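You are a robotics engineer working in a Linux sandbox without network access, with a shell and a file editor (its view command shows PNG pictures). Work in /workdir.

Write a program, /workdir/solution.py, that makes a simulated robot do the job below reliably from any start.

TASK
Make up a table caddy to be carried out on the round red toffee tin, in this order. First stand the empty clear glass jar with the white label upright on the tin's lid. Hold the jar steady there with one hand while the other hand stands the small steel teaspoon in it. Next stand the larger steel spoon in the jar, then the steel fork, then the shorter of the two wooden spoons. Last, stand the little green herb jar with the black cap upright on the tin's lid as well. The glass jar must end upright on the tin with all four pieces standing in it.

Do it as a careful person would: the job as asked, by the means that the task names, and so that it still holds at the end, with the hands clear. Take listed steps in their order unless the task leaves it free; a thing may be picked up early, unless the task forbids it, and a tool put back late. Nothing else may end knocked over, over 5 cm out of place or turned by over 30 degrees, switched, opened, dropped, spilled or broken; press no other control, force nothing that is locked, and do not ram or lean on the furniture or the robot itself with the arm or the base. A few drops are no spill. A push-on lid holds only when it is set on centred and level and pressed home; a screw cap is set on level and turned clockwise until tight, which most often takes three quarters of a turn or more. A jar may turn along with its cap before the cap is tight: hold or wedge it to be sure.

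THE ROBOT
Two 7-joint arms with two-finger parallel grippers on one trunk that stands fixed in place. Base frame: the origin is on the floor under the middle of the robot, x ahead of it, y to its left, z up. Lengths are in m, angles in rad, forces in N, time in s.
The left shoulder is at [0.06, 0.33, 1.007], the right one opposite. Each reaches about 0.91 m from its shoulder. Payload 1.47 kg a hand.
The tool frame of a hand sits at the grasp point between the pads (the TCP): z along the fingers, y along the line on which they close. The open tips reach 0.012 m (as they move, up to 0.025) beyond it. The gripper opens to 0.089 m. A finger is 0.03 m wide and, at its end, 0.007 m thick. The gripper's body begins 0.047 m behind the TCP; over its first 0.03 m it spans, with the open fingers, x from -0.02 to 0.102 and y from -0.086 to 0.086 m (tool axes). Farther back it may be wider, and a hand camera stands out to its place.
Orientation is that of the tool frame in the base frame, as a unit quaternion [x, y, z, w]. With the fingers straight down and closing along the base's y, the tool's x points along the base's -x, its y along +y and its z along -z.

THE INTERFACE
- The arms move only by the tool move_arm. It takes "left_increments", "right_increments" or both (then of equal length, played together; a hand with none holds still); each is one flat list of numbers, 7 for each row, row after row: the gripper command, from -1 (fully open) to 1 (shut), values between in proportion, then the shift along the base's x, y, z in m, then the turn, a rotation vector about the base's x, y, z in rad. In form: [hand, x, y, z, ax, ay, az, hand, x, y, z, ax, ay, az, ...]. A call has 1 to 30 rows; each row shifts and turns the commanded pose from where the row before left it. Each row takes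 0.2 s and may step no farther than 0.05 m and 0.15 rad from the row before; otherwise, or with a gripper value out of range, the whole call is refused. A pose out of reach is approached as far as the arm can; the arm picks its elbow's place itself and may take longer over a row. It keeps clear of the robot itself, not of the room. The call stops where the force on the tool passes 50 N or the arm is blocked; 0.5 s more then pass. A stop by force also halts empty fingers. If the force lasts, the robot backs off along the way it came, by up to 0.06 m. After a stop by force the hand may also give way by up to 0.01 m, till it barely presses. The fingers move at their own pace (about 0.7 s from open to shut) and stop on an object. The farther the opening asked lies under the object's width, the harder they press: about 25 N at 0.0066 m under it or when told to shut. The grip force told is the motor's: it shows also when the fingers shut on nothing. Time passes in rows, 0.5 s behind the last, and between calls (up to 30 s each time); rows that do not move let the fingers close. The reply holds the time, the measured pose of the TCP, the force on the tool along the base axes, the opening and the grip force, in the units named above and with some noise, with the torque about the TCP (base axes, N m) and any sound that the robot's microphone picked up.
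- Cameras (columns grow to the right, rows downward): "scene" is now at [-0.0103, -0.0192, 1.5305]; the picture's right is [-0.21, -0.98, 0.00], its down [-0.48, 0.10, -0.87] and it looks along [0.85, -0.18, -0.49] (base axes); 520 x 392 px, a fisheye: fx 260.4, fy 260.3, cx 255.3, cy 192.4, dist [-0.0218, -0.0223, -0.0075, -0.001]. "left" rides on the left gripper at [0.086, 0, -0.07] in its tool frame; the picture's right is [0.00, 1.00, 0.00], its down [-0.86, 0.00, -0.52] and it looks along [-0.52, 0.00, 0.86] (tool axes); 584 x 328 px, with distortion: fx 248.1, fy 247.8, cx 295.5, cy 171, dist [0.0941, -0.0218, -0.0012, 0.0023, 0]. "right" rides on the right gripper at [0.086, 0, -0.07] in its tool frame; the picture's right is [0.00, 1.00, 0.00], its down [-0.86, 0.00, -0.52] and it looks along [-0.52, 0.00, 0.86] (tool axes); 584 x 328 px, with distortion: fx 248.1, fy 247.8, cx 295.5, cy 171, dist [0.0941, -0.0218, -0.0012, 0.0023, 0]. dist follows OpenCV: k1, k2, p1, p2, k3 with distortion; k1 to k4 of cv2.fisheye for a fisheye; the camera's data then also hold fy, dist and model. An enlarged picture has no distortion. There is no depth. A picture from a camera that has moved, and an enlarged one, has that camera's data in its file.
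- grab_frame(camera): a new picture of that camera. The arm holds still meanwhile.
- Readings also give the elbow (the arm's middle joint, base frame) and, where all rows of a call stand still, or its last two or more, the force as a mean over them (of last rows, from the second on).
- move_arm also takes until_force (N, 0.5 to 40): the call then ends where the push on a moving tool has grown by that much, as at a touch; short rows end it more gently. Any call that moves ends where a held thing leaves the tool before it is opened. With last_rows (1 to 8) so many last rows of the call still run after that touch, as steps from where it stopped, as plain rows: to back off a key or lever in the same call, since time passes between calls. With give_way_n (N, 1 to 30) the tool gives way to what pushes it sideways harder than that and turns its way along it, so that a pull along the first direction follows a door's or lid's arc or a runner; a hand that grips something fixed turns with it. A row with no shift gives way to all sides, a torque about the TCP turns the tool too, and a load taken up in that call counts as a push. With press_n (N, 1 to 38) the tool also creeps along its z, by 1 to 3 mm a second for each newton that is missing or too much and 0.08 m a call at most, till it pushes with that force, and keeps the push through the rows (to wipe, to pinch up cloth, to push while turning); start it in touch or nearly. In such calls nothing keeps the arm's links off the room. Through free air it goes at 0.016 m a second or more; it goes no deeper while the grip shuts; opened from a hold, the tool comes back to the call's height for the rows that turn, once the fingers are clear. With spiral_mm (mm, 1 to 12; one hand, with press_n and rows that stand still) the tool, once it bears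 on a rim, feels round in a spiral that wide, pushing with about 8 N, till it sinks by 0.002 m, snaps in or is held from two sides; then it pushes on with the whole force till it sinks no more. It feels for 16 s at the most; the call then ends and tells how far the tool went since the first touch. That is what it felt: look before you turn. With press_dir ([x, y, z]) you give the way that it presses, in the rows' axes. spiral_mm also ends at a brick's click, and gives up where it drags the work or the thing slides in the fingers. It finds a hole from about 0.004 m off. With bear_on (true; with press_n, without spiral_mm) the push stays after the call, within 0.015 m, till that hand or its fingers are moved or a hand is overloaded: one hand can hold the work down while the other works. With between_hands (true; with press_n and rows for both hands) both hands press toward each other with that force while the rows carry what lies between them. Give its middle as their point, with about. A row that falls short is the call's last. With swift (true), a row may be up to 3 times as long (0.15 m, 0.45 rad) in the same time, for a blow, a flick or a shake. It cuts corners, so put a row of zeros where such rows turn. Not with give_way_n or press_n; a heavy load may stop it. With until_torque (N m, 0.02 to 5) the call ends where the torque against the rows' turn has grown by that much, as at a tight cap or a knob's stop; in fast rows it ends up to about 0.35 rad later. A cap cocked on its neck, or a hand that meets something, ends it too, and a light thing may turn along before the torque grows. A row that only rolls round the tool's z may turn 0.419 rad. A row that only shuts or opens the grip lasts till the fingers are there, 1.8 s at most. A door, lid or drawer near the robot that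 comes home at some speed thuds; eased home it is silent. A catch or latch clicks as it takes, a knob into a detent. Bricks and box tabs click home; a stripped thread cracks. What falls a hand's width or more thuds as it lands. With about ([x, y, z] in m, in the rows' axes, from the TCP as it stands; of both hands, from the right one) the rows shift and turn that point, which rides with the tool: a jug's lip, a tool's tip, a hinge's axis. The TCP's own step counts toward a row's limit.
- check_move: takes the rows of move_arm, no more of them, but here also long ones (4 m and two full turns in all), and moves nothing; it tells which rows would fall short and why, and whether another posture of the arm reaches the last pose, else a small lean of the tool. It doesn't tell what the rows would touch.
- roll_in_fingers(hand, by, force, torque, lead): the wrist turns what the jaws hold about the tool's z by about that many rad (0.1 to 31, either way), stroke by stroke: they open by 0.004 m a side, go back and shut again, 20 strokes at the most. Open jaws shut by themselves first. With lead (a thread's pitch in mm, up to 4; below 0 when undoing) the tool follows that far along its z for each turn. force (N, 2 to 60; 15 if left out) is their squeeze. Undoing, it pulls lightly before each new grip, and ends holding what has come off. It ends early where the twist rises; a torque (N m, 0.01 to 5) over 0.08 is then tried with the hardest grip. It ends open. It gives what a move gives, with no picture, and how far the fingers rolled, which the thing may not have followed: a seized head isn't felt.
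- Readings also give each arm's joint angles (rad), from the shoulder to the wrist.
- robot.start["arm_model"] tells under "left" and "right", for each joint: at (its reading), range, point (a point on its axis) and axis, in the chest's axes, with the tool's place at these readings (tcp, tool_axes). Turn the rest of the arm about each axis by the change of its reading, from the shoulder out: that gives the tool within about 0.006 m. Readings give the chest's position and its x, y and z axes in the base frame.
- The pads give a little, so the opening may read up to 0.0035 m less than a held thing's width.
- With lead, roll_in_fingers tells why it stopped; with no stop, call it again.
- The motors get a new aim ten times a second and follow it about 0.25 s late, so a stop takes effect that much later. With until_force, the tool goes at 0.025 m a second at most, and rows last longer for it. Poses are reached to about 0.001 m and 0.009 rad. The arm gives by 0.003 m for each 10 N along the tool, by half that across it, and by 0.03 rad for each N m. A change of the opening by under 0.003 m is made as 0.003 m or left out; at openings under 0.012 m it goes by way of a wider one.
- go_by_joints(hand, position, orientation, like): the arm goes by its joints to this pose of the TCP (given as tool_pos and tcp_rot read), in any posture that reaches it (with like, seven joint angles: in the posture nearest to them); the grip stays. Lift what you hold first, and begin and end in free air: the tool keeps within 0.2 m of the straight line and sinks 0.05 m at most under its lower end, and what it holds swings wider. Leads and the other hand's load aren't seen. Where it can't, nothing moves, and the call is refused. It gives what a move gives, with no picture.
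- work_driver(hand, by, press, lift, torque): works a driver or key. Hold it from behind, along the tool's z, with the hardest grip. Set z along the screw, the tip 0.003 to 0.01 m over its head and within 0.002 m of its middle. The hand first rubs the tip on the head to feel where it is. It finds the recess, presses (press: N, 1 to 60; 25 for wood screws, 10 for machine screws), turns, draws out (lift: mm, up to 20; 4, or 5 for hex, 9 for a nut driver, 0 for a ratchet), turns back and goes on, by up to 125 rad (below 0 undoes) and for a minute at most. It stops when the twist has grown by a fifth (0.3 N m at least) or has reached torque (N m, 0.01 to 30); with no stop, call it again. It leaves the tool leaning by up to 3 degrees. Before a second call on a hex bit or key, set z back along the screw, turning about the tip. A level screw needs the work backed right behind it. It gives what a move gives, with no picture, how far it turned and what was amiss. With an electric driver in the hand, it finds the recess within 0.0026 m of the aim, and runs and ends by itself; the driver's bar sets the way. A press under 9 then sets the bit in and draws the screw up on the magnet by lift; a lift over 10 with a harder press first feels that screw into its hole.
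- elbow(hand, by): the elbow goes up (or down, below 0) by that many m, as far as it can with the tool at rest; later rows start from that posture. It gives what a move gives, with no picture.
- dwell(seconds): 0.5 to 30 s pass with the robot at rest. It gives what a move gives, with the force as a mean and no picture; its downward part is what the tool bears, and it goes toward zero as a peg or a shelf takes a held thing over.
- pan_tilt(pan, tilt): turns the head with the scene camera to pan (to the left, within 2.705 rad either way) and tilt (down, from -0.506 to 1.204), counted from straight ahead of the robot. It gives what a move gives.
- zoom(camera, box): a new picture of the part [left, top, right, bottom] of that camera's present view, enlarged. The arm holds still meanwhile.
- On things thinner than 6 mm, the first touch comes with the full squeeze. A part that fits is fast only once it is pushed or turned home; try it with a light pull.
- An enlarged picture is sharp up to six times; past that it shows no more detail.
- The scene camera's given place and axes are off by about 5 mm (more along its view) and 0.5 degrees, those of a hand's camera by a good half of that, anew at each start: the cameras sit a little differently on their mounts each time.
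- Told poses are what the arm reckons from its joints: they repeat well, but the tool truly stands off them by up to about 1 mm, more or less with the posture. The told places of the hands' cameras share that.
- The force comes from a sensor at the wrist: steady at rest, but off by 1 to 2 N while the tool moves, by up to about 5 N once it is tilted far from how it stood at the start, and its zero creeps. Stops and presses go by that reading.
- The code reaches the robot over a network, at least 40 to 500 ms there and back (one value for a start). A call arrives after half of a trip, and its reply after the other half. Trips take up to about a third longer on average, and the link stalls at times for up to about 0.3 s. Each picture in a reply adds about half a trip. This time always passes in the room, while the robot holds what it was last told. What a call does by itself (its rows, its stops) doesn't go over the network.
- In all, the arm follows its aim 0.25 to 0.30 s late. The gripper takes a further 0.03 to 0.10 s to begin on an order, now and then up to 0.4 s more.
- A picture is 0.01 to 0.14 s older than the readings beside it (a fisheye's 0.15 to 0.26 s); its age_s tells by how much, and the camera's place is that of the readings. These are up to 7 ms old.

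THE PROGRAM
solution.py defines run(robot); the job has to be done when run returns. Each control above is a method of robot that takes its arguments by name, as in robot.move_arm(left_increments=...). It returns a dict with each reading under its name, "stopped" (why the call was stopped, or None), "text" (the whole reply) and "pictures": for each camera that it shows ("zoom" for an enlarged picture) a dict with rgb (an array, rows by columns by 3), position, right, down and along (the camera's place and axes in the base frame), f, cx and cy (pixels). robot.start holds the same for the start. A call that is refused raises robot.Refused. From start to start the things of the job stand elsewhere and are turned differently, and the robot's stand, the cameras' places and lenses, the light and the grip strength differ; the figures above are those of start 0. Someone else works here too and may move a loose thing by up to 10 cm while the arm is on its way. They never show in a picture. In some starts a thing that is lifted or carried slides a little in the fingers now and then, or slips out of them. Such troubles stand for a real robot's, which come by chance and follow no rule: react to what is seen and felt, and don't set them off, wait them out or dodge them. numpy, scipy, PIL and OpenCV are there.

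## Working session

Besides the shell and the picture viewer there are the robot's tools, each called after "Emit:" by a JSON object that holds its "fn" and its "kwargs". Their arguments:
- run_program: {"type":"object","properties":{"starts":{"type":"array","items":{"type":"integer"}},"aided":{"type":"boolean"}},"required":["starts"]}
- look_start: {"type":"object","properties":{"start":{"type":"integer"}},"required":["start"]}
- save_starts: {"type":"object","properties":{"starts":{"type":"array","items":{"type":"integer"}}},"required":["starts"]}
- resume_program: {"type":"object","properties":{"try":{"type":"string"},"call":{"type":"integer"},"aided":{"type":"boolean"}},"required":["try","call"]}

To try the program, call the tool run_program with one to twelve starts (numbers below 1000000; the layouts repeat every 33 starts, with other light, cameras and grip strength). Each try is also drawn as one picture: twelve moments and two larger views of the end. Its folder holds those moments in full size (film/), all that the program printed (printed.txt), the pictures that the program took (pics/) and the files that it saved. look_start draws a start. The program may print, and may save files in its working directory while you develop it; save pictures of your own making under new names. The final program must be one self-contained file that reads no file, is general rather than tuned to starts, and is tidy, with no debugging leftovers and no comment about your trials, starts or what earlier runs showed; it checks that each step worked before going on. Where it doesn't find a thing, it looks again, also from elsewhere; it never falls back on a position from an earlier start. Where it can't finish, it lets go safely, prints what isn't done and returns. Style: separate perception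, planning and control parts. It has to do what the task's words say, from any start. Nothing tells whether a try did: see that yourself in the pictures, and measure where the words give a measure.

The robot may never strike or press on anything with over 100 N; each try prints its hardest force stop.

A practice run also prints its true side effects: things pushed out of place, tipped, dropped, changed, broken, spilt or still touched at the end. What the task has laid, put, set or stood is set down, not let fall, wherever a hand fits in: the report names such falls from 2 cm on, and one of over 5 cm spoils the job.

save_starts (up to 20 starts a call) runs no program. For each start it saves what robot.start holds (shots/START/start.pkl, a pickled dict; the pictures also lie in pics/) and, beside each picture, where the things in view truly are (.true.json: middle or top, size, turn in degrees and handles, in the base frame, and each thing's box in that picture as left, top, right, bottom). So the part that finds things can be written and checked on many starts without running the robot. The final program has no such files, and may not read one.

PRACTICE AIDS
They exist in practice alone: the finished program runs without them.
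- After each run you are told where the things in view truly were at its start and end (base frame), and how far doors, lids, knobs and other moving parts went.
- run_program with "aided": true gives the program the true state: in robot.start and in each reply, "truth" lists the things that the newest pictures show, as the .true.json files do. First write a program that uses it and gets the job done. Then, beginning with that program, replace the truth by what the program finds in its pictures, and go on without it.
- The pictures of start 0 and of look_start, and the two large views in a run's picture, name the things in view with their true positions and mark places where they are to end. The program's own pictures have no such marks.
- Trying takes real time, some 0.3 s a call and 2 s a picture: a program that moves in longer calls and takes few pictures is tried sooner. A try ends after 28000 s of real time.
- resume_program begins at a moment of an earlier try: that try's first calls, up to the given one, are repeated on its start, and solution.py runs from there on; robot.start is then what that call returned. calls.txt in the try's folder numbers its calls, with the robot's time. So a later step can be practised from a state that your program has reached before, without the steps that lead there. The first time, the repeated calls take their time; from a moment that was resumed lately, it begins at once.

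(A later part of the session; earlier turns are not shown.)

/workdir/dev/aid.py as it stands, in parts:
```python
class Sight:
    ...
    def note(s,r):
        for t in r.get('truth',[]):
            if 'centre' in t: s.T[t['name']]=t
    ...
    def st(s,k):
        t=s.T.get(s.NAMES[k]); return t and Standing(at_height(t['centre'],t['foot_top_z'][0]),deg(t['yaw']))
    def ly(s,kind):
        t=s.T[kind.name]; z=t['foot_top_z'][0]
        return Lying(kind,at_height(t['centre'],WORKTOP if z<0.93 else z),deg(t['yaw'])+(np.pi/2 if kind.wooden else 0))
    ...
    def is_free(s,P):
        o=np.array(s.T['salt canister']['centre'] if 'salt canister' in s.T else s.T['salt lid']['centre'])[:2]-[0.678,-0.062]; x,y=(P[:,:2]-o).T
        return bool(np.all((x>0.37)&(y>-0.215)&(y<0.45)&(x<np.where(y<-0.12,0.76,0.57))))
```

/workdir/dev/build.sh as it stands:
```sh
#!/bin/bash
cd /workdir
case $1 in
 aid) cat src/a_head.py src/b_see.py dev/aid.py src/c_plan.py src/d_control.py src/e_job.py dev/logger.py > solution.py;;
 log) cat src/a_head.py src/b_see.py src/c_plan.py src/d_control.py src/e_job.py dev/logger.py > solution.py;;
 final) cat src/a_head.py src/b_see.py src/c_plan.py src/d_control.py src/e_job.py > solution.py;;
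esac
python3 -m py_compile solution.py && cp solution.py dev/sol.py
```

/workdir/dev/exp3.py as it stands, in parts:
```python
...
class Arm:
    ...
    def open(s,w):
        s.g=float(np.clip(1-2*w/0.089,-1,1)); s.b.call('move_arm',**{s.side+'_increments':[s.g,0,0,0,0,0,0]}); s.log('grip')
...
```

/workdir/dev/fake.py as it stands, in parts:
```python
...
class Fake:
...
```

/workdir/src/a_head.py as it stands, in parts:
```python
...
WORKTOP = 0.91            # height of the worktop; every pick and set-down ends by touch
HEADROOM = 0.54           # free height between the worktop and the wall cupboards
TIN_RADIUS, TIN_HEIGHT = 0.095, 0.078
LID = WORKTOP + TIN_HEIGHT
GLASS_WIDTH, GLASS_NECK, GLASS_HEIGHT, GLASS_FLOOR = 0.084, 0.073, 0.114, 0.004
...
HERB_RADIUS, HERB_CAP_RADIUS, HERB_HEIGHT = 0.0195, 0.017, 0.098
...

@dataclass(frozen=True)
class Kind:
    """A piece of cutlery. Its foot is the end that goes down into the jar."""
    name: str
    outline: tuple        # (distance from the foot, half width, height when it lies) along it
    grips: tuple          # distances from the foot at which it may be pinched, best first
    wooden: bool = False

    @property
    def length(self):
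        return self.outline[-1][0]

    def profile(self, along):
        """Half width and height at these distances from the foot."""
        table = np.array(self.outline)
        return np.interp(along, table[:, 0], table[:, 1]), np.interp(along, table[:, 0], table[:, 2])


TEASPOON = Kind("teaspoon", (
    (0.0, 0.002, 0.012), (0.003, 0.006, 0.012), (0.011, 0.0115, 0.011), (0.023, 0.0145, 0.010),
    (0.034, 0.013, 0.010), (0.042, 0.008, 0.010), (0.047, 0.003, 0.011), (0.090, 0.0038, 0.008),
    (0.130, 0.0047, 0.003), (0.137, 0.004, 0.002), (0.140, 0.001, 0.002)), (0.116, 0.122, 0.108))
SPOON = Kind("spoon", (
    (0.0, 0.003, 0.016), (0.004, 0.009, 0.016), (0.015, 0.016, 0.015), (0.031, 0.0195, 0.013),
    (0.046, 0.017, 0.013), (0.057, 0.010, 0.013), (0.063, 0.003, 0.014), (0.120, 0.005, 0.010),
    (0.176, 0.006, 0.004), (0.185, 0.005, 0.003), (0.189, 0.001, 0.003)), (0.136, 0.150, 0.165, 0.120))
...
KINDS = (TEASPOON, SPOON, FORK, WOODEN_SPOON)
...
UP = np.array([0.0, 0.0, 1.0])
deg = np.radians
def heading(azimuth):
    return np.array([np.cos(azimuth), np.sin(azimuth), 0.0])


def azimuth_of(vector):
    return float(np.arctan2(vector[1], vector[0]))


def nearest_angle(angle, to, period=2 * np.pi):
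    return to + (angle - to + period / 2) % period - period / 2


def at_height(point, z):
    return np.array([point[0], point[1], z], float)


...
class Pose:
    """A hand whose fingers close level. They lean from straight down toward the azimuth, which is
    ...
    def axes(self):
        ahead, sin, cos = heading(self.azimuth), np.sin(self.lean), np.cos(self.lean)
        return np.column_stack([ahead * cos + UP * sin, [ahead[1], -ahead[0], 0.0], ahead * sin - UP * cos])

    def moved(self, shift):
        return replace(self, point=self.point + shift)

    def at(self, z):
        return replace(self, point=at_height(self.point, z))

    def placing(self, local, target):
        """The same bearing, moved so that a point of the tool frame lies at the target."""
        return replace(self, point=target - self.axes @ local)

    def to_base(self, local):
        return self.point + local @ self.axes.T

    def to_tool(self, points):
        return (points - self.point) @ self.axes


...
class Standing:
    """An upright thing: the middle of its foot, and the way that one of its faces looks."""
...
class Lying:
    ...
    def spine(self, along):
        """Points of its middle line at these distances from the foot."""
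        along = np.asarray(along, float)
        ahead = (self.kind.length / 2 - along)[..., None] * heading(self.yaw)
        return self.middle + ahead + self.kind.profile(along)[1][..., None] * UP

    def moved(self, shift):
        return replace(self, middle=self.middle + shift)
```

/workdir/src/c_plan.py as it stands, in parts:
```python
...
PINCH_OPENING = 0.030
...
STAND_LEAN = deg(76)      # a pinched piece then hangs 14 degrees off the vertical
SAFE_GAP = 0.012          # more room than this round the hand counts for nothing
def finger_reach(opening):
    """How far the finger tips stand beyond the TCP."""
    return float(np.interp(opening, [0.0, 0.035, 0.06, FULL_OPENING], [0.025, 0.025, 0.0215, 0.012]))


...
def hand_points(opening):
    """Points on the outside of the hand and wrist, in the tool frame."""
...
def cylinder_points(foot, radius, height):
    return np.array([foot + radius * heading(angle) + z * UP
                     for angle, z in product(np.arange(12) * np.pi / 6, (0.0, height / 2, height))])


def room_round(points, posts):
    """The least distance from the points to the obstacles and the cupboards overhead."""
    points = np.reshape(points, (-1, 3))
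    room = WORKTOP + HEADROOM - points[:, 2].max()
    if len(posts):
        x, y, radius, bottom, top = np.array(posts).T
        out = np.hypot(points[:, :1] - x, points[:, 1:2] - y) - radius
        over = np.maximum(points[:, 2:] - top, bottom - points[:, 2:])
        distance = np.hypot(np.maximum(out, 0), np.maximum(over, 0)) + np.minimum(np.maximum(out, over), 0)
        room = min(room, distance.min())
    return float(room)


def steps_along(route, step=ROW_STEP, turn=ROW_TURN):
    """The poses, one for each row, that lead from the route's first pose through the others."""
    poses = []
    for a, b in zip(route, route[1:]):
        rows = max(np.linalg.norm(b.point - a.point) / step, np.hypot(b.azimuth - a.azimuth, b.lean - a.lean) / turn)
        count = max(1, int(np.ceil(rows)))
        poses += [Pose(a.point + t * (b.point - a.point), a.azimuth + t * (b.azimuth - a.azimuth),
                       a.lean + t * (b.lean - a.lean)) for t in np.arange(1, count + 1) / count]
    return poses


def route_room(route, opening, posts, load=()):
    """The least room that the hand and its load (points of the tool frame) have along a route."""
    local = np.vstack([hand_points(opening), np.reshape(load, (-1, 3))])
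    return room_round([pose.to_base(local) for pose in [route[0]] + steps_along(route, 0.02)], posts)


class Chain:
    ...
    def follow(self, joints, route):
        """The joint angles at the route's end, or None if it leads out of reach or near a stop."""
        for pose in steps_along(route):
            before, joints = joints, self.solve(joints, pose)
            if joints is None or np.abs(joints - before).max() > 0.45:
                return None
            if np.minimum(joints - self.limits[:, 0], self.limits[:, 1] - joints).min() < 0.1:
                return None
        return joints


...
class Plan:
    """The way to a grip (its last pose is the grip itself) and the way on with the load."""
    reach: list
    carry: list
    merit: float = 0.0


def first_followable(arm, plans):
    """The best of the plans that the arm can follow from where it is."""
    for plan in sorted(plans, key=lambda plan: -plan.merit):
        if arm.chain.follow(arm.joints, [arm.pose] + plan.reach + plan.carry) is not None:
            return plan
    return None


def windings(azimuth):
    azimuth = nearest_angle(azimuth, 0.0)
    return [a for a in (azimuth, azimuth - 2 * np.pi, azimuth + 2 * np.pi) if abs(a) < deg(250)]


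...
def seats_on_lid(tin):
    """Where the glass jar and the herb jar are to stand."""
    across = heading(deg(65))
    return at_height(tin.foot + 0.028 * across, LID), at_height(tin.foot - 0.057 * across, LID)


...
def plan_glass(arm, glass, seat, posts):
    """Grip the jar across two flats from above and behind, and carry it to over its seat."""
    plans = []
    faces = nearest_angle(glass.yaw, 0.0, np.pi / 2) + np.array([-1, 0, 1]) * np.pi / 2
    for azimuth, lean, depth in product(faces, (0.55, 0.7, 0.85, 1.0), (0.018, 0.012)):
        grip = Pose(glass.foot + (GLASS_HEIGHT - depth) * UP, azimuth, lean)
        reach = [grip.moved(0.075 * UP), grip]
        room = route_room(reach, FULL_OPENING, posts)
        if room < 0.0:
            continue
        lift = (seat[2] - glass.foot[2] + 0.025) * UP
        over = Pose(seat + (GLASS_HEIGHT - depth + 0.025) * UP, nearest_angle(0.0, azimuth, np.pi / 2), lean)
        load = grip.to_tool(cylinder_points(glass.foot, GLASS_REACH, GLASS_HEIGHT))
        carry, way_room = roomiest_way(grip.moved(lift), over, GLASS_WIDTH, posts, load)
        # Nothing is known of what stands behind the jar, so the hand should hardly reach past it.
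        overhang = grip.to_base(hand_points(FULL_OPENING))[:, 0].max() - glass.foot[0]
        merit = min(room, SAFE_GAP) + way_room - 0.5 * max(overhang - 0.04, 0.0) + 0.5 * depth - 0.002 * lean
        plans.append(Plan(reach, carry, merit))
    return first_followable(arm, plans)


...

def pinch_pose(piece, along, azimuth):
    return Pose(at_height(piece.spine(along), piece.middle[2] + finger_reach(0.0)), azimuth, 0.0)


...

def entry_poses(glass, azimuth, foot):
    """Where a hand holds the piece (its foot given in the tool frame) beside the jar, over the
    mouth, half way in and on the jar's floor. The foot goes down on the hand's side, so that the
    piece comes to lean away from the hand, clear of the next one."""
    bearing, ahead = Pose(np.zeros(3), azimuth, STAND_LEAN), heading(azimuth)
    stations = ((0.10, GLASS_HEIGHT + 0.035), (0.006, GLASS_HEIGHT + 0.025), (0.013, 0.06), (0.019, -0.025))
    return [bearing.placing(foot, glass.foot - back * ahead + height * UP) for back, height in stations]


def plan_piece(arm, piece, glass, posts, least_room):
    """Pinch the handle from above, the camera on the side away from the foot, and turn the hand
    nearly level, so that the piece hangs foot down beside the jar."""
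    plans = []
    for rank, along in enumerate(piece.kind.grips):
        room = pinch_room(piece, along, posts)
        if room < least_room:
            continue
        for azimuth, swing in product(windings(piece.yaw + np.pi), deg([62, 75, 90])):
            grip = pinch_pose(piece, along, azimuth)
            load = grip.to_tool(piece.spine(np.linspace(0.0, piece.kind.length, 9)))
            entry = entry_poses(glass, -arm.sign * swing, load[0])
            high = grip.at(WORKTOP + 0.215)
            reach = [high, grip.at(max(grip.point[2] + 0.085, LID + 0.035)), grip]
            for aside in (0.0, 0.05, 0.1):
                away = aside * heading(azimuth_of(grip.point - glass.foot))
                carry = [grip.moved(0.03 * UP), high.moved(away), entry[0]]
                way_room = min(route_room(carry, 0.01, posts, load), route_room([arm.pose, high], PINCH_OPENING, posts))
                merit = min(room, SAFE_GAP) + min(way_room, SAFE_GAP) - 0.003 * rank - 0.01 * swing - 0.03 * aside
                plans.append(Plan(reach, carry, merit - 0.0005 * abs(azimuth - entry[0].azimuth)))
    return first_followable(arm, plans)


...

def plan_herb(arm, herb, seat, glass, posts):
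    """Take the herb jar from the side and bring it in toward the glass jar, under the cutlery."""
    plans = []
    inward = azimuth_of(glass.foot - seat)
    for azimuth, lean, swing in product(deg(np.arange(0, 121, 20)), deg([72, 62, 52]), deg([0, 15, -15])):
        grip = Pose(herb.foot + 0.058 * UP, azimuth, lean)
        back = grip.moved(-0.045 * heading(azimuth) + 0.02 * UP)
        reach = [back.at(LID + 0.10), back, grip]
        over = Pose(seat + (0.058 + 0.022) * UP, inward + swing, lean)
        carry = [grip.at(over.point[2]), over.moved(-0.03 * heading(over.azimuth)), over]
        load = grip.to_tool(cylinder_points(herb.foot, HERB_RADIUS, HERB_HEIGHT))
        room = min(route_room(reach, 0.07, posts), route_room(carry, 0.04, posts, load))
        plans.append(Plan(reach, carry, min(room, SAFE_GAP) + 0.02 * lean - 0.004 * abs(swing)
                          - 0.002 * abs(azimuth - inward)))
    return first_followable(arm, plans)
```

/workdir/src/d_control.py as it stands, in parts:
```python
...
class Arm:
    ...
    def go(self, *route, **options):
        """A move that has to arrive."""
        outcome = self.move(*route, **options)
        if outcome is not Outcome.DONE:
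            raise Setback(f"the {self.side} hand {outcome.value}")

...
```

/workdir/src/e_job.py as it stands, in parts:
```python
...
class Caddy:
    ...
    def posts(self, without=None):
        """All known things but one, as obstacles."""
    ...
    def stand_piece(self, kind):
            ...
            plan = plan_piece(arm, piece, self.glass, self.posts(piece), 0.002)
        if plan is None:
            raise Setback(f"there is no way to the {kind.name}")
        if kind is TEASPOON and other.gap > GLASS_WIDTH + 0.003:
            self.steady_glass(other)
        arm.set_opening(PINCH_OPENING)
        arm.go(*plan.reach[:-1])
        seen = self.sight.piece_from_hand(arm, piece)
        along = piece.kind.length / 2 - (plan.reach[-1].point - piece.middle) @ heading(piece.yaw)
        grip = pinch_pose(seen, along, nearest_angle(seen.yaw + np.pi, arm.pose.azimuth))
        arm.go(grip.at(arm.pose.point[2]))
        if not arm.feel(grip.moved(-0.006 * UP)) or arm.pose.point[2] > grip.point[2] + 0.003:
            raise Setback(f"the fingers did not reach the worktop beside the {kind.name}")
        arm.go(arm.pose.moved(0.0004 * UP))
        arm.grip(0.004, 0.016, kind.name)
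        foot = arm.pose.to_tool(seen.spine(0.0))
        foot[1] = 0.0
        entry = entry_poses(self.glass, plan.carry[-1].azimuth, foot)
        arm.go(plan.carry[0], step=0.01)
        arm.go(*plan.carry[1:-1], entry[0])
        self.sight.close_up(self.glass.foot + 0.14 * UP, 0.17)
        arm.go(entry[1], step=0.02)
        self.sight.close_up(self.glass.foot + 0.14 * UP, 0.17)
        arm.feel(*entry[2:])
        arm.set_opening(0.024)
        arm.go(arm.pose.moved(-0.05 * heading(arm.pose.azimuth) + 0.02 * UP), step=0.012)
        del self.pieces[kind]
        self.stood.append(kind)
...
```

```bash
cd /workdir; python3 - <<'E'
import re
p='src/c_plan.py'; s=open(p).read()
s=s.replace("joints).min() < 0.1:","joints).min() < 0.03:")
s=s.replace("""    for azimuth, lean, depth in product(faces, (0.55, 0.7, 0.85, 1.0), (0.018, 0.012)):
        grip = Pose(glass.foot + (GLASS_HEIGHT - depth) * UP, azimuth, lean)
""","""    for azimuth, lean, depth, short in product(faces, (0.55, 0.63, 0.72, 0.85), (0.018, 0.013), (0.0, 0.008)):
        grip = Pose(glass.foot + (GLASS_HEIGHT - depth) * UP - short * heading(azimuth), azimuth, lean)
""")
s=s.replace("""        over = Pose(seat + (GLASS_HEIGHT - depth + 0.025) * UP, nearest_angle(0.0, azimuth, np.pi / 2), lean)
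""","""        over = replace(grip, azimuth=nearest_angle(0.0, azimuth, np.pi / 2)).placing(
            grip.to_tool(glass.foot), seat + 0.025 * UP)
""")
s=s.replace("""        merit = min(room, SAFE_GAP) + way_room - 0.5 * max(overhang - 0.04, 0.0) + 0.5 * depth - 0.002 * lean
""","""        merit = min(room, SAFE_GAP) + way_room - 0.7 * max(overhang - 0.04, 0.0) + 0.5 * depth - 0.1 * short
""")
s=s.replace("""        for azimuth, swing in product(windings(piece.yaw + np.pi), deg([62, 75, 90])):
            grip = pinch_pose(piece, along, azimuth)
            load = grip.to_tool(piece.spine(np.linspace(0.0, piece.kind.length, 9)))
""","""        for azimuth, skew, swing in product(windings(piece.yaw + np.pi), (0.0, -0.14, 0.14), deg([62, 75, 90])):
            load = pinch_pose(piece, along, azimuth).to_tool(piece.spine(np.linspace(0.0, piece.kind.length, 9)))
            grip = pinch_pose(piece, along, azimuth + skew)
""")
s=s.replace("""merit - 0.0005 * abs(azimuth - entry[0].azimuth)))""","""merit - 0.05 * abs(skew) - 0.0005 * abs(azimuth - entry[0].azimuth)))""")
open(p,'w').write(s)
E
dev/build.sh aid; cd dev; (python3 fake.py $(seq 0 16) > /tmp/f1.txt & python3 fake.py $(seq 17 32) > /tmp/f2.txt; wait); cat /tmp/f1.txt /tmp/f2.txt
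```

```text
0 l0.3|r0.1|glass az   6 l0.85 d18 salt16 pot47 via3|te>56,-33 172/62 m-7|sp 90/-62 m-7|fo 90/-62 m-7|sh -90/-62 m-11|herb 80/65 l72 m5 14s
1 l0.2|r0.1|glass az  -8 l0.63 d13 salt7 pot13 via3|te>77,-21 180/62 m1|sp -87/-62 m-6|fo 90/-62 m-7|sh -90/-62 m-11|herb 80/65 l72 m5 13s
2 l0.2|r0.1|glass az  71 l0.85 d18 salt63 pot52 via3|te>95,0 180/62 m1|sp 90/-62 m-7|fo 90/-62 m-7|sh -90/-62 m-11|herb 80/65 l72 m5 11s
3 l0.2|r0.1|glass az  -8 l0.63 d13 salt7 pot13 via3|te>69,-41 179/62 m1|sp 90/-62 m-7|fo 90/-62 m-7|sh -90/-62 m-11|herb 80/65 l72 m5 13s
4 l0.3|r0.2|glass az  21 l0.85 d18 salt32 pot57 via3|te NOSLIDE NONE|sp 90/-62 m-7|fo 90/-62 m-7|sh -90/-62 m-11|herb 80/65 l72 m5 7s
5 l0.2|r0.1|glass az -23 l0.63 d13 salt6 pot52 via2|te>77,-21 180/62 m1|sp 90/-62 m-7|fo 90/-62 m-7|sh -90/-62 m-11|herb 80/65 l72 m5 13s
6 l0.3|r0.1|glass az  21 l0.85 d18 salt27 pot70 via3|te>77,-21 172/62 m-7|sp 90/-62 m-7|fo 90/-62 m-7|sh -90/-62 m-11|herb 80/65 l72 m5 14s
7 l0.1|r0.2|glass az  34 l0.72 d18 salt33 pot71 via3|te -5/62 m1|sp 90/-62 m-7|fo 90/-62 m-7|sh -90/-62 m-11|herb 80/65 l72 m5 8s
8 l0.0|r0.1|glass az  40 l0.72 d18 salt51 pot57 via3|te>56,-33 180/62 m1|sp 90/-62 m-7|fo -90/-62 m-8|sh -90/-62 m-11|herb 80/65 l72 m5 14s
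9 l0.3|r0.1|glass az  13 l0.85 d18 salt33 pot57 via3|te>121,-32 180/62 m1|sp 90/-62 m-7|fo 90/-62 m-7|sh -90/-62 m-11|herb 80/65 l72 m5 13s
10 l0.0|r0.1|glass az  81 l0.85 d18 salt61 pot47 via3|te>77,-21 180/62 m1|sp 90/-62 m-7|fo 90/-62 m-7|sh -90/-62 m-11|herb 80/65 l72 m5 11s
11 l0.1|r0.2|glass az  29 l0.72 d18 salt38 pot60 via3|te>121,-32 172/62 m-7|sp 90/-62 m-7|fo 90/-62 m-7|sh -90/-62 m-11|herb 80/65 l72 m5 14s
12 l0.2|r0.2|glass az  -7 l0.55 d13 salt1 pot30 via3|te>56,-33 180/62 m1|sp 90/-62 m-7|fo 90/-62 m-7|sh -90/-62 m-11|herb 80/65 l72 m5 11s
13 l0.2|r0.1|glass az  88 l0.85 d18 salt50 pot9 via3|te>56,-33 180/62 m1|sp 90/-62 m-7|fo 90/-62 m-7|sh -90/-62 m-11|herb 80/65 l72 m5 12s
14 l0.2|r0.2|glass az  69 l0.85 d18 salt55 pot49 via3|te>95,0 180/62 m1|sp -86/-62 m-6|fo 90/-62 m-7|sh -90/-62 m-11|herb 80/65 l72 m5 10s
15 l0.2|r0.1|glass az  10 l0.85 d18 salt11 pot38 via3|te 23/62 m1|sp>-10,64 -81/-62 m-5|fo 90/-62 m-7|sh -90/-62 m-11|herb 80/65 l72 m5 9s
16 l0.0|r0.2|glass az  -8 l0.63 d13 salt7 pot13 via3|te>56,-33 180/62 m1|sp 90/-62 m-7|fo 92/-62 m-7|sh -90/-62 m-11|herb 80/65 l72 m5 15s
17 l0.3|r0.2|glass az -16 l0.85 d18 salt10 pot61 via3|te>77,-21 180/62 m1|sp 90/-62 m-7|fo 90/-62 m-7|sh -90/-62 m-11|herb 80/65 l72 m5 14s
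18 l0.2|r0.1|glass az  -8 l0.63 d13 salt7 pot13 via3|te 3/62 m1|sp 90/-62 m-7|fo 90/-62 m-7|sh -90/-62 m-11|herb 80/65 l72 m5 9s
19 l0.3|r0.2|glass az  17 l0.85 d18 salt21 pot40 via3|te>56,-33 172/62 m-7|sp 90/-62 m-7|fo 90/-62 m-7|sh -90/-62 m-11|herb 80/65 l72 m5 13s
20 l0.2|r0.2|glass az -17 l0.55 d13 salt2 pot35 via3|te>95,0 180/62 m1|sp 90/-62 m-7|fo 90/-62 m-7|sh -90/-62 m-11|herb 80/65 l72 m5 12s
21 l0.2|r0.3|glass az   4 l0.72 d18 salt27 pot62 via3|te>56,-33 180/62 m1|sp 90/-62 m-7|fo -98/-62 m-6|sh -90/-62 m-11|herb 80/65 l72 m5 12s
22 l0.0|r0.1|glass az  -8 l0.63 d13 salt7 pot13 via3|te -8/62 m1|sp 90/-62 m-7|fo 90/-62 m-7|sh -90/-62 m-11|herb 80/65 l72 m5 10s
23 l0.2|r0.2|glass az   6 l0.85 d18 salt18 pot49 via3|te>95,0 180/62 m1|sp 90/-62 m-7|fo 90/-62 m-7|sh -90/-62 m-11|herb 80/65 l72 m5 13s
24 l0.3|r0.2|glass az  30 l0.72 d18 salt37 pot64 via3|te 6/62 m1|sp 90/-62 m-7|fo 90/-62 m-7|sh -90/-62 m-11|herb 80/65 l72 m5 10s
25 l0.3|r0.1|glass az  35 l0.72 d18 salt42 pot61 via3|te>56,-33 180/62 m1|sp 90/-62 m-7|fo 90/-62 m-7|sh -90/-62 m-11|herb 80/65 l72 m5 14s
26 l0.3|r0.2|glass az  87 l0.85 d18 salt49 pot10 via3|te -32/62 m1|sp 90/-62 m-7|fo 90/-62 m-7|sh -90/-62 m-11|herb 80/65 l72 m5 7s
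27 l0.4|r0.1|glass az  -8 l0.63 d13 salt7 pot13 via3|te -7/62 m1|sp 90/-62 m-7|fo 93/-62 m-7|sh -90/-62 m-11|herb 80/65 l72 m5 9s
28 l0.0|r0.0|glass az  -8 l0.63 d13 salt7 pot13 via3|te 10/62 m1|sp 90/-62 m-7|fo>7,50 -98/-62 m-6|sh -90/-62 m-11|herb 80/65 l72 m5 10s
29 l0.1|r0.1|glass az  87 l0.85 d18 salt51 pot23 via3|te NOSLIDE NONE|sp 90/-62 m-7|fo 90/-62 m-7|sh -90/-62 m-11|herb 80/65 l72 m5 5s
30 l0.2|r0.1|glass az  23 l0.85 d18 salt30 pot55 via3|te>56,-33 172/62 m-7|sp 90/-62 m-7|fo>3,50 -94/-62 m-6|sh -90/-62 m-11|herb 80/65 l72 m5 14s
31 l0.3|r0.2|glass az  -8 l0.63 d13 salt7 pot13 via3|te 9/62 m1|sp 90/-62 m-7|fo 90/-62 m-7|sh -90/-62 m-11|herb 80/65 l72 m5 10s
32 l0.3|r0.2|glass az  41 l0.72 d18 salt50 pot60 via3|te>95,0 NONE|sp 88/-62 m-7|fo 90/-62 m-7|sh -90/-62 m-11|herb 80/65 l72 m5 17s
```

```bash
cd /workdir; python3 - <<'E'
p='src/c_plan.py'; s=open(p).read()
a=s.index("def pinch_pose"); b=s.index("def entry_poses")
s=s[:a]+'''@dataclass(frozen=True)
class Pinch:
    """How a lying piece is pinched: where along it, and how far the hand is turned off its line
    (the wrist cannot turn all round) and tipped back (to lift the camera over a neighbour)."""
    along: float
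    lean: float = 0.0
    skew: float = 0.0

    def pose(self, piece, near=None):
        """The hand's pose with the finger tips on the surface, wound like the azimuth given."""
        azimuth = piece.yaw + np.pi + self.skew
        bearing = Pose(np.zeros(3), azimuth if near is None else nearest_angle(azimuth, near), self.lean)
        tip = np.array([0.0, 0.0, finger_reach(0.0)])
        return bearing.placing(tip, at_height(piece.spine(self.along), piece.middle[2] + 0.015 * abs(np.sin(self.lean))))

    def reach(self, piece, near=None):
        grip = self.pose(piece, near)
        return [grip.at(max(grip.point[2] + 0.085, LID + 0.035)), grip]

    def held_spine(self, piece):
        """The piece's middle line in the tool frame, foot first, once the fingers have squared it."""
        return replace(self, skew=0.0).pose(piece).to_tool(piece.spine(np.linspace(0.0, piece.kind.length, 9)))


'''+s[b:]
a=s.index("def entry_poses"); b=s.index("def plan_herb")
s=s[:a]+'''def entry_poses(glass, azimuth, spine):
    """Where a hand holds the piece (its spine given in the tool frame) beside the jar, over the
    mouth, half way in and on the jar's floor. The foot goes down on the hand's side, so that the
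    piece comes to lean away from the hand, clear of the next one."""
    foot, upward = spine[0], spine[-1] - spine[0]
    lean = np.clip(STAND_LEAN + np.arctan2(upward[2] - 0.01, upward[0]), deg(55), deg(88))
    bearing, ahead = Pose(np.zeros(3), azimuth, lean), heading(azimuth)
    stations = ((0.10, GLASS_HEIGHT + 0.035), (0.006, GLASS_HEIGHT + 0.025), (0.013, 0.06), (0.019, -0.025))
    return [bearing.placing(foot, glass.foot - back * ahead + height * UP) for back, height in stations]


def plan_piece(arm, piece, glass, posts, least_room):
    """Pinch the handle from above, the camera on the side away from the foot, and turn the hand
    nearly level, so that the piece hangs foot down beside the jar."""
    pinches = []
    for (rank, along), lean, skew in product(enumerate(piece.kind.grips), (0.0, -0.15), (0.0, -0.13, 0.13, -0.25, 0.25)):
        pinch = Pinch(along, lean, skew)
        room = route_room(pinch.reach(piece), PINCH_OPENING, posts)
        if room >= least_room:
            pinches.append((min(room, SAFE_GAP) - 0.003 * rank - 0.02 * abs(lean) - 0.07 * abs(skew), pinch))
    for _, pinch in sorted(pinches, key=lambda entry: -entry[0]):
        plans, spine = [], pinch.held_spine(piece)
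        for azimuth, swing, aside in product(windings(pinch.pose(piece).azimuth), deg([62, 75, 90]), (0.0, 0.06)):
            hover, grip = pinch.reach(piece, azimuth)
            high, beside = grip.at(WORKTOP + 0.215), entry_poses(glass, -arm.sign * swing, spine)[0]
            away = aside * heading(azimuth_of(grip.point - glass.foot))
            carry = [grip.moved(0.03 * UP), high.moved(away), beside]
            room = min(route_room(carry[1:], 0.01, posts, spine), route_room([arm.pose, high], PINCH_OPENING, posts))
            merit = min(room, SAFE_GAP) - 0.01 * swing - 0.03 * aside - 0.0005 * abs(azimuth - beside.azimuth)
            plans.append(Plan([high, hover, grip], carry, merit, pinch))
        plan = first_followable(arm, plans)
        if plan:
            return plan
    return None


def plan_slide(arm, piece, posts, is_free):
    """Where there is no room for a pinch: press a finger tip on the piece and slide it into the open."""
    kind = piece.kind
    spine = piece.spine(np.linspace(0.0, kind.length, 8))
    hands = [Pinch(kind.grips[0], lean).pose(piece).to_base(hand_points(PINCH_OPENING)) for lean in (0.0, -0.15)]
    shifts = []
    for distance, direction in product(np.arange(0.02, 0.17, 0.015), np.arange(24) * np.pi / 12):
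        shift = distance * heading(piece.yaw + direction)
        swept = np.concatenate([spine + share * shift for share in np.linspace(0.0, 1.0, 9)[1:]])
        room = max(room_round(hand + shift, posts) for hand in hands)
        if room > 0.008 and is_free(swept) and room_round(swept, posts) > min(0.012, room_round(spine, posts) - 0.001):
            shifts.append((min(room, 0.025) - 0.12 * distance - 0.004 * abs(np.sin(direction)), shift))
    plans = []
    for merit, shift in sorted(shifts, key=lambda entry: -entry[0])[:4]:
        for share, turn in product((0.45, 0.55, 0.35), np.arange(8) * np.pi / 4):
            touch = Pinch(share * kind.length, skew=turn)
            for azimuth in windings(touch.pose(piece).azimuth):
                hover, press = touch.reach(piece, azimuth)
                press = press.moved(0.008 * UP)
                reach, carry = [hover.at(WORKTOP + 0.215), hover, press], [press.moved(shift), hover.moved(shift)]
                room = route_room(reach + carry, 0.0, posts)
                if room > 0.002:
                    plans.append(Plan(reach, carry, merit + min(room, SAFE_GAP) - 0.02 * abs(share - 0.45)
                                      - 0.001 * abs(azimuth) - 0.003 * abs(np.sin(2 * turn)), touch))
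    return first_followable(arm, plans)


'''+s[b:]
s=s.replace("""    merit: float = 0.0

""","""    merit: float = 0.0
    pinch: "Pinch" = None

""",1)
open(p,'w').write(s)
p='src/e_job.py'; s=open(p).read()
s=s.replace("""        along = piece.kind.length / 2 - (plan.reach[-1].point - piece.middle) @ heading(piece.yaw)
        grip = pinch_pose(seen, along, nearest_angle(seen.yaw + np.pi, arm.pose.azimuth))
""","""        grip = plan.pinch.pose(seen, arm.pose.azimuth)
""")
s=s.replace("""        foot = arm.pose.to_tool(seen.spine(0.0))
        foot[1] = 0.0
        entry = entry_poses(self.glass, plan.carry[-1].azimuth, foot)
        arm.go(plan.carry[0], step=0.01)
""","""        entry = entry_poses(self.glass, plan.carry[-1].azimuth, plan.pinch.held_spine(seen))
        arm.go(arm.pose.moved(0.03 * UP), step=0.01)
""")
open(p,'w').write(s)
E
dev/build.sh aid; cd dev; (python3 fake.py 0 2 4 9 > /tmp/f1.txt & python3 fake.py 15 28 29 32 > /tmp/f2.txt; wait); cat /tmp/f1.txt /tmp/f2.txt
```

```text
0 l0.3|r0.1|glass az   6 l0.85 d18 salt16 pot47 via3|te>56,-33 173/62 m-11|sp 90/-62 m-18|fo 90/-62 m-18|sh -90/-62 m-31|herb 80/65 l72 m5 10s
2 l0.2|r0.1|glass az  71 l0.85 d18 salt63 pot52 via3|te>95,0 180/62 m-11|sp 90/-62 m-18|fo 90/-62 m-18|sh -90/-62 m-31|herb 80/65 l72 m5 5s
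4 l0.3|r0.2|glass az  21 l0.85 d18 salt32 pot57 via3|te NOSLIDE NONE|sp 90/-62 m-18|fo 90/-62 m-18|sh -90/-62 m-31|herb 80/65 l72 m5 5s
9 l0.3|r0.1|glass az  13 l0.85 d18 salt33 pot57 via3|te>121,-32 180/62 m-11|sp 90/-62 m-18|fo 90/-62 m-18|sh -90/-62 m-31|herb 80/65 l72 m5 6s
15 l0.2|r0.1|glass az  10 l0.85 d18 salt11 pot38 via3|te 23/62 m-11|sp>-10,64 -81/-62 m-17|fo 90/-62 m-18|sh -90/-62 m-31|herb 80/65 l72 m5 6s
28 l0.0|r0.0|glass az  -8 l0.63 d13 salt7 pot13 via3|te 10/62 m-11|sp 90/-62 m-18|fo>7,50 -98/-62 m-17|sh -90/-62 m-31|herb 80/65 l72 m5 6s
29 l0.1|r0.1|glass az  87 l0.85 d18 salt51 pot23 via3|te NOSLIDE NONE|sp 90/-62 m-18|fo 90/-62 m-18|sh -90/-62 m-31|herb 80/65 l72 m5 3s
32 l0.3|r0.2|glass az  41 l0.72 d18 salt50 pot60 via3|te>95,0 NONE|sp 88/-62 m-18|fo 90/-62 m-18|sh -90/-62 m-31|herb 80/65 l72 m5 24s
```

```bash
cd /workdir; python3 - <<'E'
p='src/c_plan.py'; s=open(p).read()
s=s.replace("""    room = WORKTOP + HEADROOM - points[:, 2].max()
""","""    room = np.maximum(CUPBOARD_FRONT - points[:, 0], CUPBOARD_BOTTOM - points[:, 2]).min()
""")
open(p,'w').write(s)
p='src/a_head.py'; s=open(p).read()
s=s.replace("""HEADROOM = 0.54           # free height between the worktop and the wall cupboards
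""","""CUPBOARD_FRONT, CUPBOARD_BOTTOM = 0.53, 1.45      # the wall cupboards keep within these
""")
open(p,'w').write(s)
E
dev/build.sh aid; cd dev; cat > dbg1.py <<'E'
from fake import *
for n in (4,29,32):
    F=Fake(n); c=Caddy(F); c.sight.note(F.start); S=c.sight
    for a in (c.left,c.right): a.pose=a.rest; c.link.readings[a.side+'_joint angles']=a.rest_joints
    c.tin,c.glass,c.herb,c.salt=[S.st(k) for k in('tin','glass','herb','salt')]; c.pieces={k:S.ly(k) for k in KINDS}
    c.glass=Standing(seats_on_lid(c.tin)[0],0.0); a=c.right; pc=c.pieces[TEASPOON]; posts=c.posts(pc)
    print(n,F.off.round(3),pc.spine(0.0).round(3),pc.spine(0.14).round(3))
    if n<32:
        spine=pc.spine(np.linspace(0,0.14,8)); hands=[Pinch(0.116,l).pose(pc).to_base(hand_points(PINCH_OPENING)) for l in (0,-0.15)]
        for d in (0.03,0.06,0.09):
            print(d,' '.join('%d:%.0f/%.0f%s'%(k,1e3*max(room_round(h+d*heading(deg(k)),posts) for h in hands),1e3*room_round(spine+d*heading(deg(k)),posts),'' if S.is_free(spine+d*heading(deg(k))) else 'X') for k in range(-45,46,15)))
        print([ (sh,t,round(route_room(Pinch(sh*0.14,skew=deg(t)).reach(pc),0.0,posts),3)) for sh in (0.45,0.35) for t in range(0,360,45)])
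    else:
        pc=pc.moved(np.array([0.095,0,0]))
        for az in (np.pi,np.pi-0.13,np.pi-0.25,-np.pi+0.25):
            P=Pinch(0.116,0,nearest_angle(az-np.pi,0)); h,g=P.reach(pc,az); route=[a.pose,g.at(1.125),g,g.at(1.125),entry_poses(c.glass,deg(62),P.held_spine(pc))[0]]; q=a.joints
            for i in range(4):
                q=a.chain.follow(q,route[i:i+2]); print('  ',round(az,2),i,None if q is None else q.round(2))
                if q is None: break
E
python3 dbg1.py
```

```text
4 [0. 0. 0.] [ 0.604 -0.213  0.922] [ 0.476 -0.157  0.912]
0.03 -45:-5/54X -30:1/48X -15:3/42X 0:-5/34 15:-6/26 30:-6/19 45:-13/12
0.06 -45:-1/78X -30:7/69X -15:5/57X 0:-5/43 15:-5/28 30:-6/13 45:-12/-2
0.09 -45:26/104X -30:32/92X -15:16/76X 0:-5/58 15:-5/37 30:-5/15X 45:-6/-2X
[(0.45, 0, 0.007), (0.45, 45, 0.02), (0.45, 90, 0.026), (0.45, 135, 0.044), (0.45, 180, 0.028), (0.45, 225, 0.02), (0.45, 270, 0.017), (0.45, 315, -0.005), (0.35, 0, 0.016), (0.35, 45, 0.03), (0.35, 90, 0.035), (0.35, 135, 0.05), (0.35, 180, 0.04), (0.35, 225, 0.03), (0.35, 270, 0.031), (0.35, 315, -0.005)]
29 [-0.05  0.05  0.  ] [ 0.522 -0.165  0.922] [ 0.388 -0.127  0.912]
0.03 -45:5/73X -30:-2/66X -15:-6/58X 0:-8/50X 15:-13/43 30:-14/37 45:-18/32
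0.06 -45:25/89X -30:14/75X -15:0/60X 0:-7/44X 15:-14/29 30:-22/16 45:-28/6
0.09 -45:49/108X -30:34/89X -15:17/68X 0:-2/45X 15:-13/21 30:-28/-1 45:-37/-4
[(0.45, 0, 0.01), (0.45, 45, 0.01), (0.45, 90, 0.038), (0.45, 135, 0.028), (0.45, 180, 0.01), (0.45, 225, 0.01), (0.45, 270, -0.005), (0.45, 315, -0.005), (0.35, 0, 0.014), (0.35, 45, 0.014), (0.35, 90, 0.038), (0.35, 135, 0.035), (0.35, 180, 0.014), (0.35, 225, 0.014), (0.35, 270, -0.005), (0.35, 315, -0.005)]
32 [0.05 0.   0.  ] [ 0.65  -0.18   0.922] [ 0.51  -0.18   0.912]
   3.14 0 [ 0.47  0.52 -0.37  0.9   0.19  1.75 -2.97]
   3.14 1 [ 0.56  0.45 -0.37  1.57  0.17  1.16 -2.99]
   3.14 2 [ 0.47  0.52 -0.38  0.9   0.19  1.75 -2.97]
   3.14 3 None
   3.01 0 [ 0.46  0.52 -0.36  0.9   0.18  1.75 -2.84]
   3.01 1 [ 0.55  0.45 -0.36  1.57  0.17  1.16 -2.86]
   3.01 2 [ 0.46  0.52 -0.37  0.9   0.18  1.75 -2.84]
   3.01 3 None
   2.89 0 [ 0.45  0.52 -0.35  0.9   0.18  1.75 -2.72]
   2.89 1 [ 0.54  0.45 -0.35  1.57  0.16  1.15 -2.74]
   2.89 2 [ 0.46  0.52 -0.36  0.9   0.18  1.75 -2.72]
   2.89 3 None
   -2.89 0 None
```

```bash
cd /workdir; python3 - <<'E'
p='src/c_plan.py'; s=open(p).read()
s=s.replace("(0.0, -0.15)","(0.0, 0.15)").replace("deg(55), deg(88))","deg(55), deg(81))").replace("and tipped back (to lift","and leant (to lift")
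s=s.replace("""        for azimuth, swing, aside in product(windings(pinch.pose(piece).azimuth), deg([62, 75, 90]), (0.0, 0.06)):
""","""        for azimuth, swing, early in product(windings(pinch.pose(piece).azimuth), deg([62, 75, 90]), (0.0, 0.6)):
""")
s=s.replace("""            away = aside * heading(azimuth_of(grip.point - glass.foot))
            carry = [grip.moved(0.03 * UP), high.moved(away), beside]
""","""            turned = Pose(at_height(high.point + early * (beside.point - high.point), high.point[2] + 0.05 * early),
                          azimuth + early * (beside.azimuth - azimuth), high.lean)
            carry = [grip.moved(0.03 * UP), high, turned, beside]
""")
s=s.replace("0.03 * aside - 0.0005","0.003 * early - 0.0005")
s=s.replace("""        grip = Pose(herb.foot + 0.058 * UP, azimuth, lean)
""","""        grip = Pose(herb.foot + 0.058 * UP - 0.007 * heading(azimuth), azimuth, lean)
""")
s=s.replace("""        over = Pose(seat + (0.058 + 0.022) * UP, inward + swing, lean)
""","""        over = replace(grip, azimuth=inward + swing).placing(grip.to_tool(herb.foot), seat + 0.022 * UP)
""")
s=s.replace("""        count = max(1, int(np.ceil(rows)))
""","""        count = int(np.ceil(rows))
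""")
s=s.replace("for t in np.arange(1, count + 1) / count]\n    return poses","for t in np.arange(1, count + 1) / max(count, 1)]\n    return poses or route[-1:]")
open(p,'w').write(s)
E
dev/build.sh aid; cd dev; (python3 fake.py 0 2 4 9 > /tmp/f1.txt & python3 fake.py 15 28 29 32 > /tmp/f2.txt; wait); cat /tmp/f1.txt /tmp/f2.txt
```

```text
0 l0.3|r0.1|glass az   6 l0.85 d18 salt16 pot47 via3|te>63,-17 173/62 m-28|sp 90/-62 m-2|fo 90/-62 m-9|sh -90/-62 m1|herb 80/65 l72 m5 10s
2 l0.2|r0.1|glass az  71 l0.85 d18 salt63 pot52 via3|te>80,0 180/62 m-11|sp 90/-62 m-0|fo 90/-62 m-0|sh -90/-62 m1|herb 80/65 l72 m5 5s
4 l0.3|r0.2|glass az  21 l0.85 d18 salt32 pot57 via3|te 142/62 m0|sp 90/-62 m-0|fo 90/-62 m-2|sh -90/-62 m1|herb 80/65 l72 m5 5s
9 l0.3|r0.1|glass az  13 l0.85 d18 salt33 pot57 via3|te>121,-32 180/62 m-11|sp 90/-62 m-0|fo 90/-62 m-0|sh -90/-62 m1|herb 80/65 l72 m5 6s
15 l0.2|r0.1|glass az  10 l0.85 d18 salt11 pot38 via3|te 23/62 m-7|sp -81/-62 m1|fo 90/-62 m-2|sh -90/-62 m1|herb 80/65 l72 m5 5s
28 l0.0|r0.0|glass az  -8 l0.63 d13 salt7 pot13 via3|te 10/62 m1|sp 90/-62 m-0|fo -98/-62 m-11|sh -90/-62 m1|herb 80/65 l72 m5 6s
29 l0.1|r0.1|glass az  87 l0.85 d18 salt51 pot23 via3|te>136,34 164/62 m0|sp 90/-62 m-0|fo 90/-62 m-0|sh -90/-62 m1|herb 80/65 l72 m5 4s
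32 l0.3|r0.2|glass az  41 l0.72 d18 salt50 pot60 via3|te>80,0 180/62 m-28|sp 88/-62 m-2|fo 90/-62 m-9|sh -90/-62 m1|herb 80/65 l72 m5 8s
```

```bash
cd /workdir; python3 - <<'E'
p='src/c_plan.py'; s=open(p).read()
s=s.replace("deg([62, 75, 90]), (0.0, 0.6)):","deg([62, 75, 90]), (0.0, 0.6, 1.0)):")
s=s.replace("""            turned = Pose(at_height(high.point + early * (beside.point - high.point), high.point[2] + 0.05 * early),
""","""            turned = Pose(at_height(high.point + min(early, 0.7) * (beside.point - high.point), high.point[2] + 0.02 * early),
""")
open(p,'w').write(s)
E
dev/build.sh aid; cd dev; (python3 fake.py 0 2 4 9 > /tmp/f1.txt & python3 fake.py 15 28 29 32 > /tmp/f2.txt; wait); cat /tmp/f1.txt /tmp/f2.txt | cut -d'|' -f4-;  cat > dbg1.py <<'E'
from fake import *
for n in (2,):
    F=Fake(n); c=Caddy(F); c.sight.note(F.start); S=c.sight
    for a in (c.left,c.right): a.pose=a.rest; c.link.readings[a.side+'_joint angles']=a.rest_joints
    c.tin,c.glass,c.herb,c.salt=[S.st(k) for k in('tin','glass','herb','salt')]; c.pieces={k:S.ly(k) for k in KINDS}
    c.glass=Standing(seats_on_lid(c.tin)[0],0.0); a=c.right; pc=c.pieces[TEASPOON]; posts=c.posts(pc); pc=pc.moved(np.array([0.08,0,0]))
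    p=plan_piece(a,pc,c.glass,posts,0.002); sp=p.pinch.held_spine(pc)
    print([route_room(p.carry[i:i+2],0.01,posts,sp) for i in range(3)],route_room([a.pose,p.reach[0]],0.03,posts))
    for q in p.carry: print(q.point.round(3),round(q.azimuth,2),round(q.lean,2))
    p=plan_herb(a,c.herb,seats_on_lid(c.tin)[1],c.glass,c.posts(c.herb)); load=p.reach[-1].to_tool(cylinder_points(c.herb.foot,HERB_RADIUS,HERB_HEIGHT)); posts=c.posts(c.herb)
    print(route_room(p.reach,0.07,posts),[route_room(p.carry[i:i+2],0.04,posts,load) for i in range(2)],[route_room(p.carry,0.04,[q],load) for q in posts[:3]])
E
python3 dbg1.py
```

```text
te>63,-17 173/62 m-18|sp 90/-62 m-2|fo 90/-62 m-4|sh -90/-62 m1|herb 80/65 l72 m5 11s
te>80,0 180/62 m-3|sp 90/-62 m-0|fo 90/-62 m-0|sh -90/-62 m1|herb 80/65 l72 m5 5s
te 142/62 m0|sp 90/-62 m-0|fo 90/-62 m-2|sh -90/-62 m1|herb 80/65 l72 m5 5s
te>121,-32 180/62 m-3|sp 90/-62 m-0|fo 90/-62 m-0|sh -90/-62 m1|herb 80/65 l72 m5 5s
te 23/62 m-2|sp -81/-62 m1|fo 90/-62 m-2|sh -90/-62 m1|herb 80/65 l72 m5 5s
te 10/62 m1|sp 90/-62 m-0|fo -98/-62 m-11|sh -90/-62 m1|herb 80/65 l72 m5 6s
te>136,34 164/62 m0|sp 90/-62 m-0|fo 90/-62 m-0|sh -90/-62 m1|herb 80/65 l72 m5 4s
te>80,0 180/62 m-19|sp 88/-62 m-2|fo 90/-62 m-4|sh -90/-62 m1|herb 80/65 l72 m5 8s
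[0.03008240880149901, 0.014999999999999902, 0.014999999999999902] 0.024536705612648424
[ 0.564 -0.18   0.965] 3.14 0.0
[ 0.564 -0.18   1.125] 3.14 0.0
[ 0.486 -0.109  1.145] 1.08 0.0
[ 0.452 -0.079  1.253] 1.08 1.33
0.03661645325906575 [0.02200000000000002, 0.01750000000000003] [0.02200000000000002, 0.01750000000000003, 0.1565014304982479]
```

```bash
cd /workdir/dev; python3 - <<'E'
from fake import *
F=Fake(2); c=F.C['right']; print(((c.pivots-c.tcp)@c.tool).round(3)); print((c.axes@c.tool).round(2))
E
```

```text
[[ 0.287 -0.148  0.203]
 [ 0.287 -0.148  0.203]
 [ 0.34  -0.268 -0.059]
 [ 0.303 -0.238 -0.081]
 [ 0.058 -0.049 -0.247]
 [ 0.058 -0.049 -0.247]
 [ 0.     0.    -0.15 ]]
[[ 0.    0.   -1.  ]
 [ 0.91  0.41  0.  ]
 [ 0.18 -0.41 -0.89]
 [ 0.68  0.71 -0.19]
 [-0.73  0.62 -0.27]
 [ 0.65  0.76  0.  ]
 [ 0.    0.    1.  ]]
```

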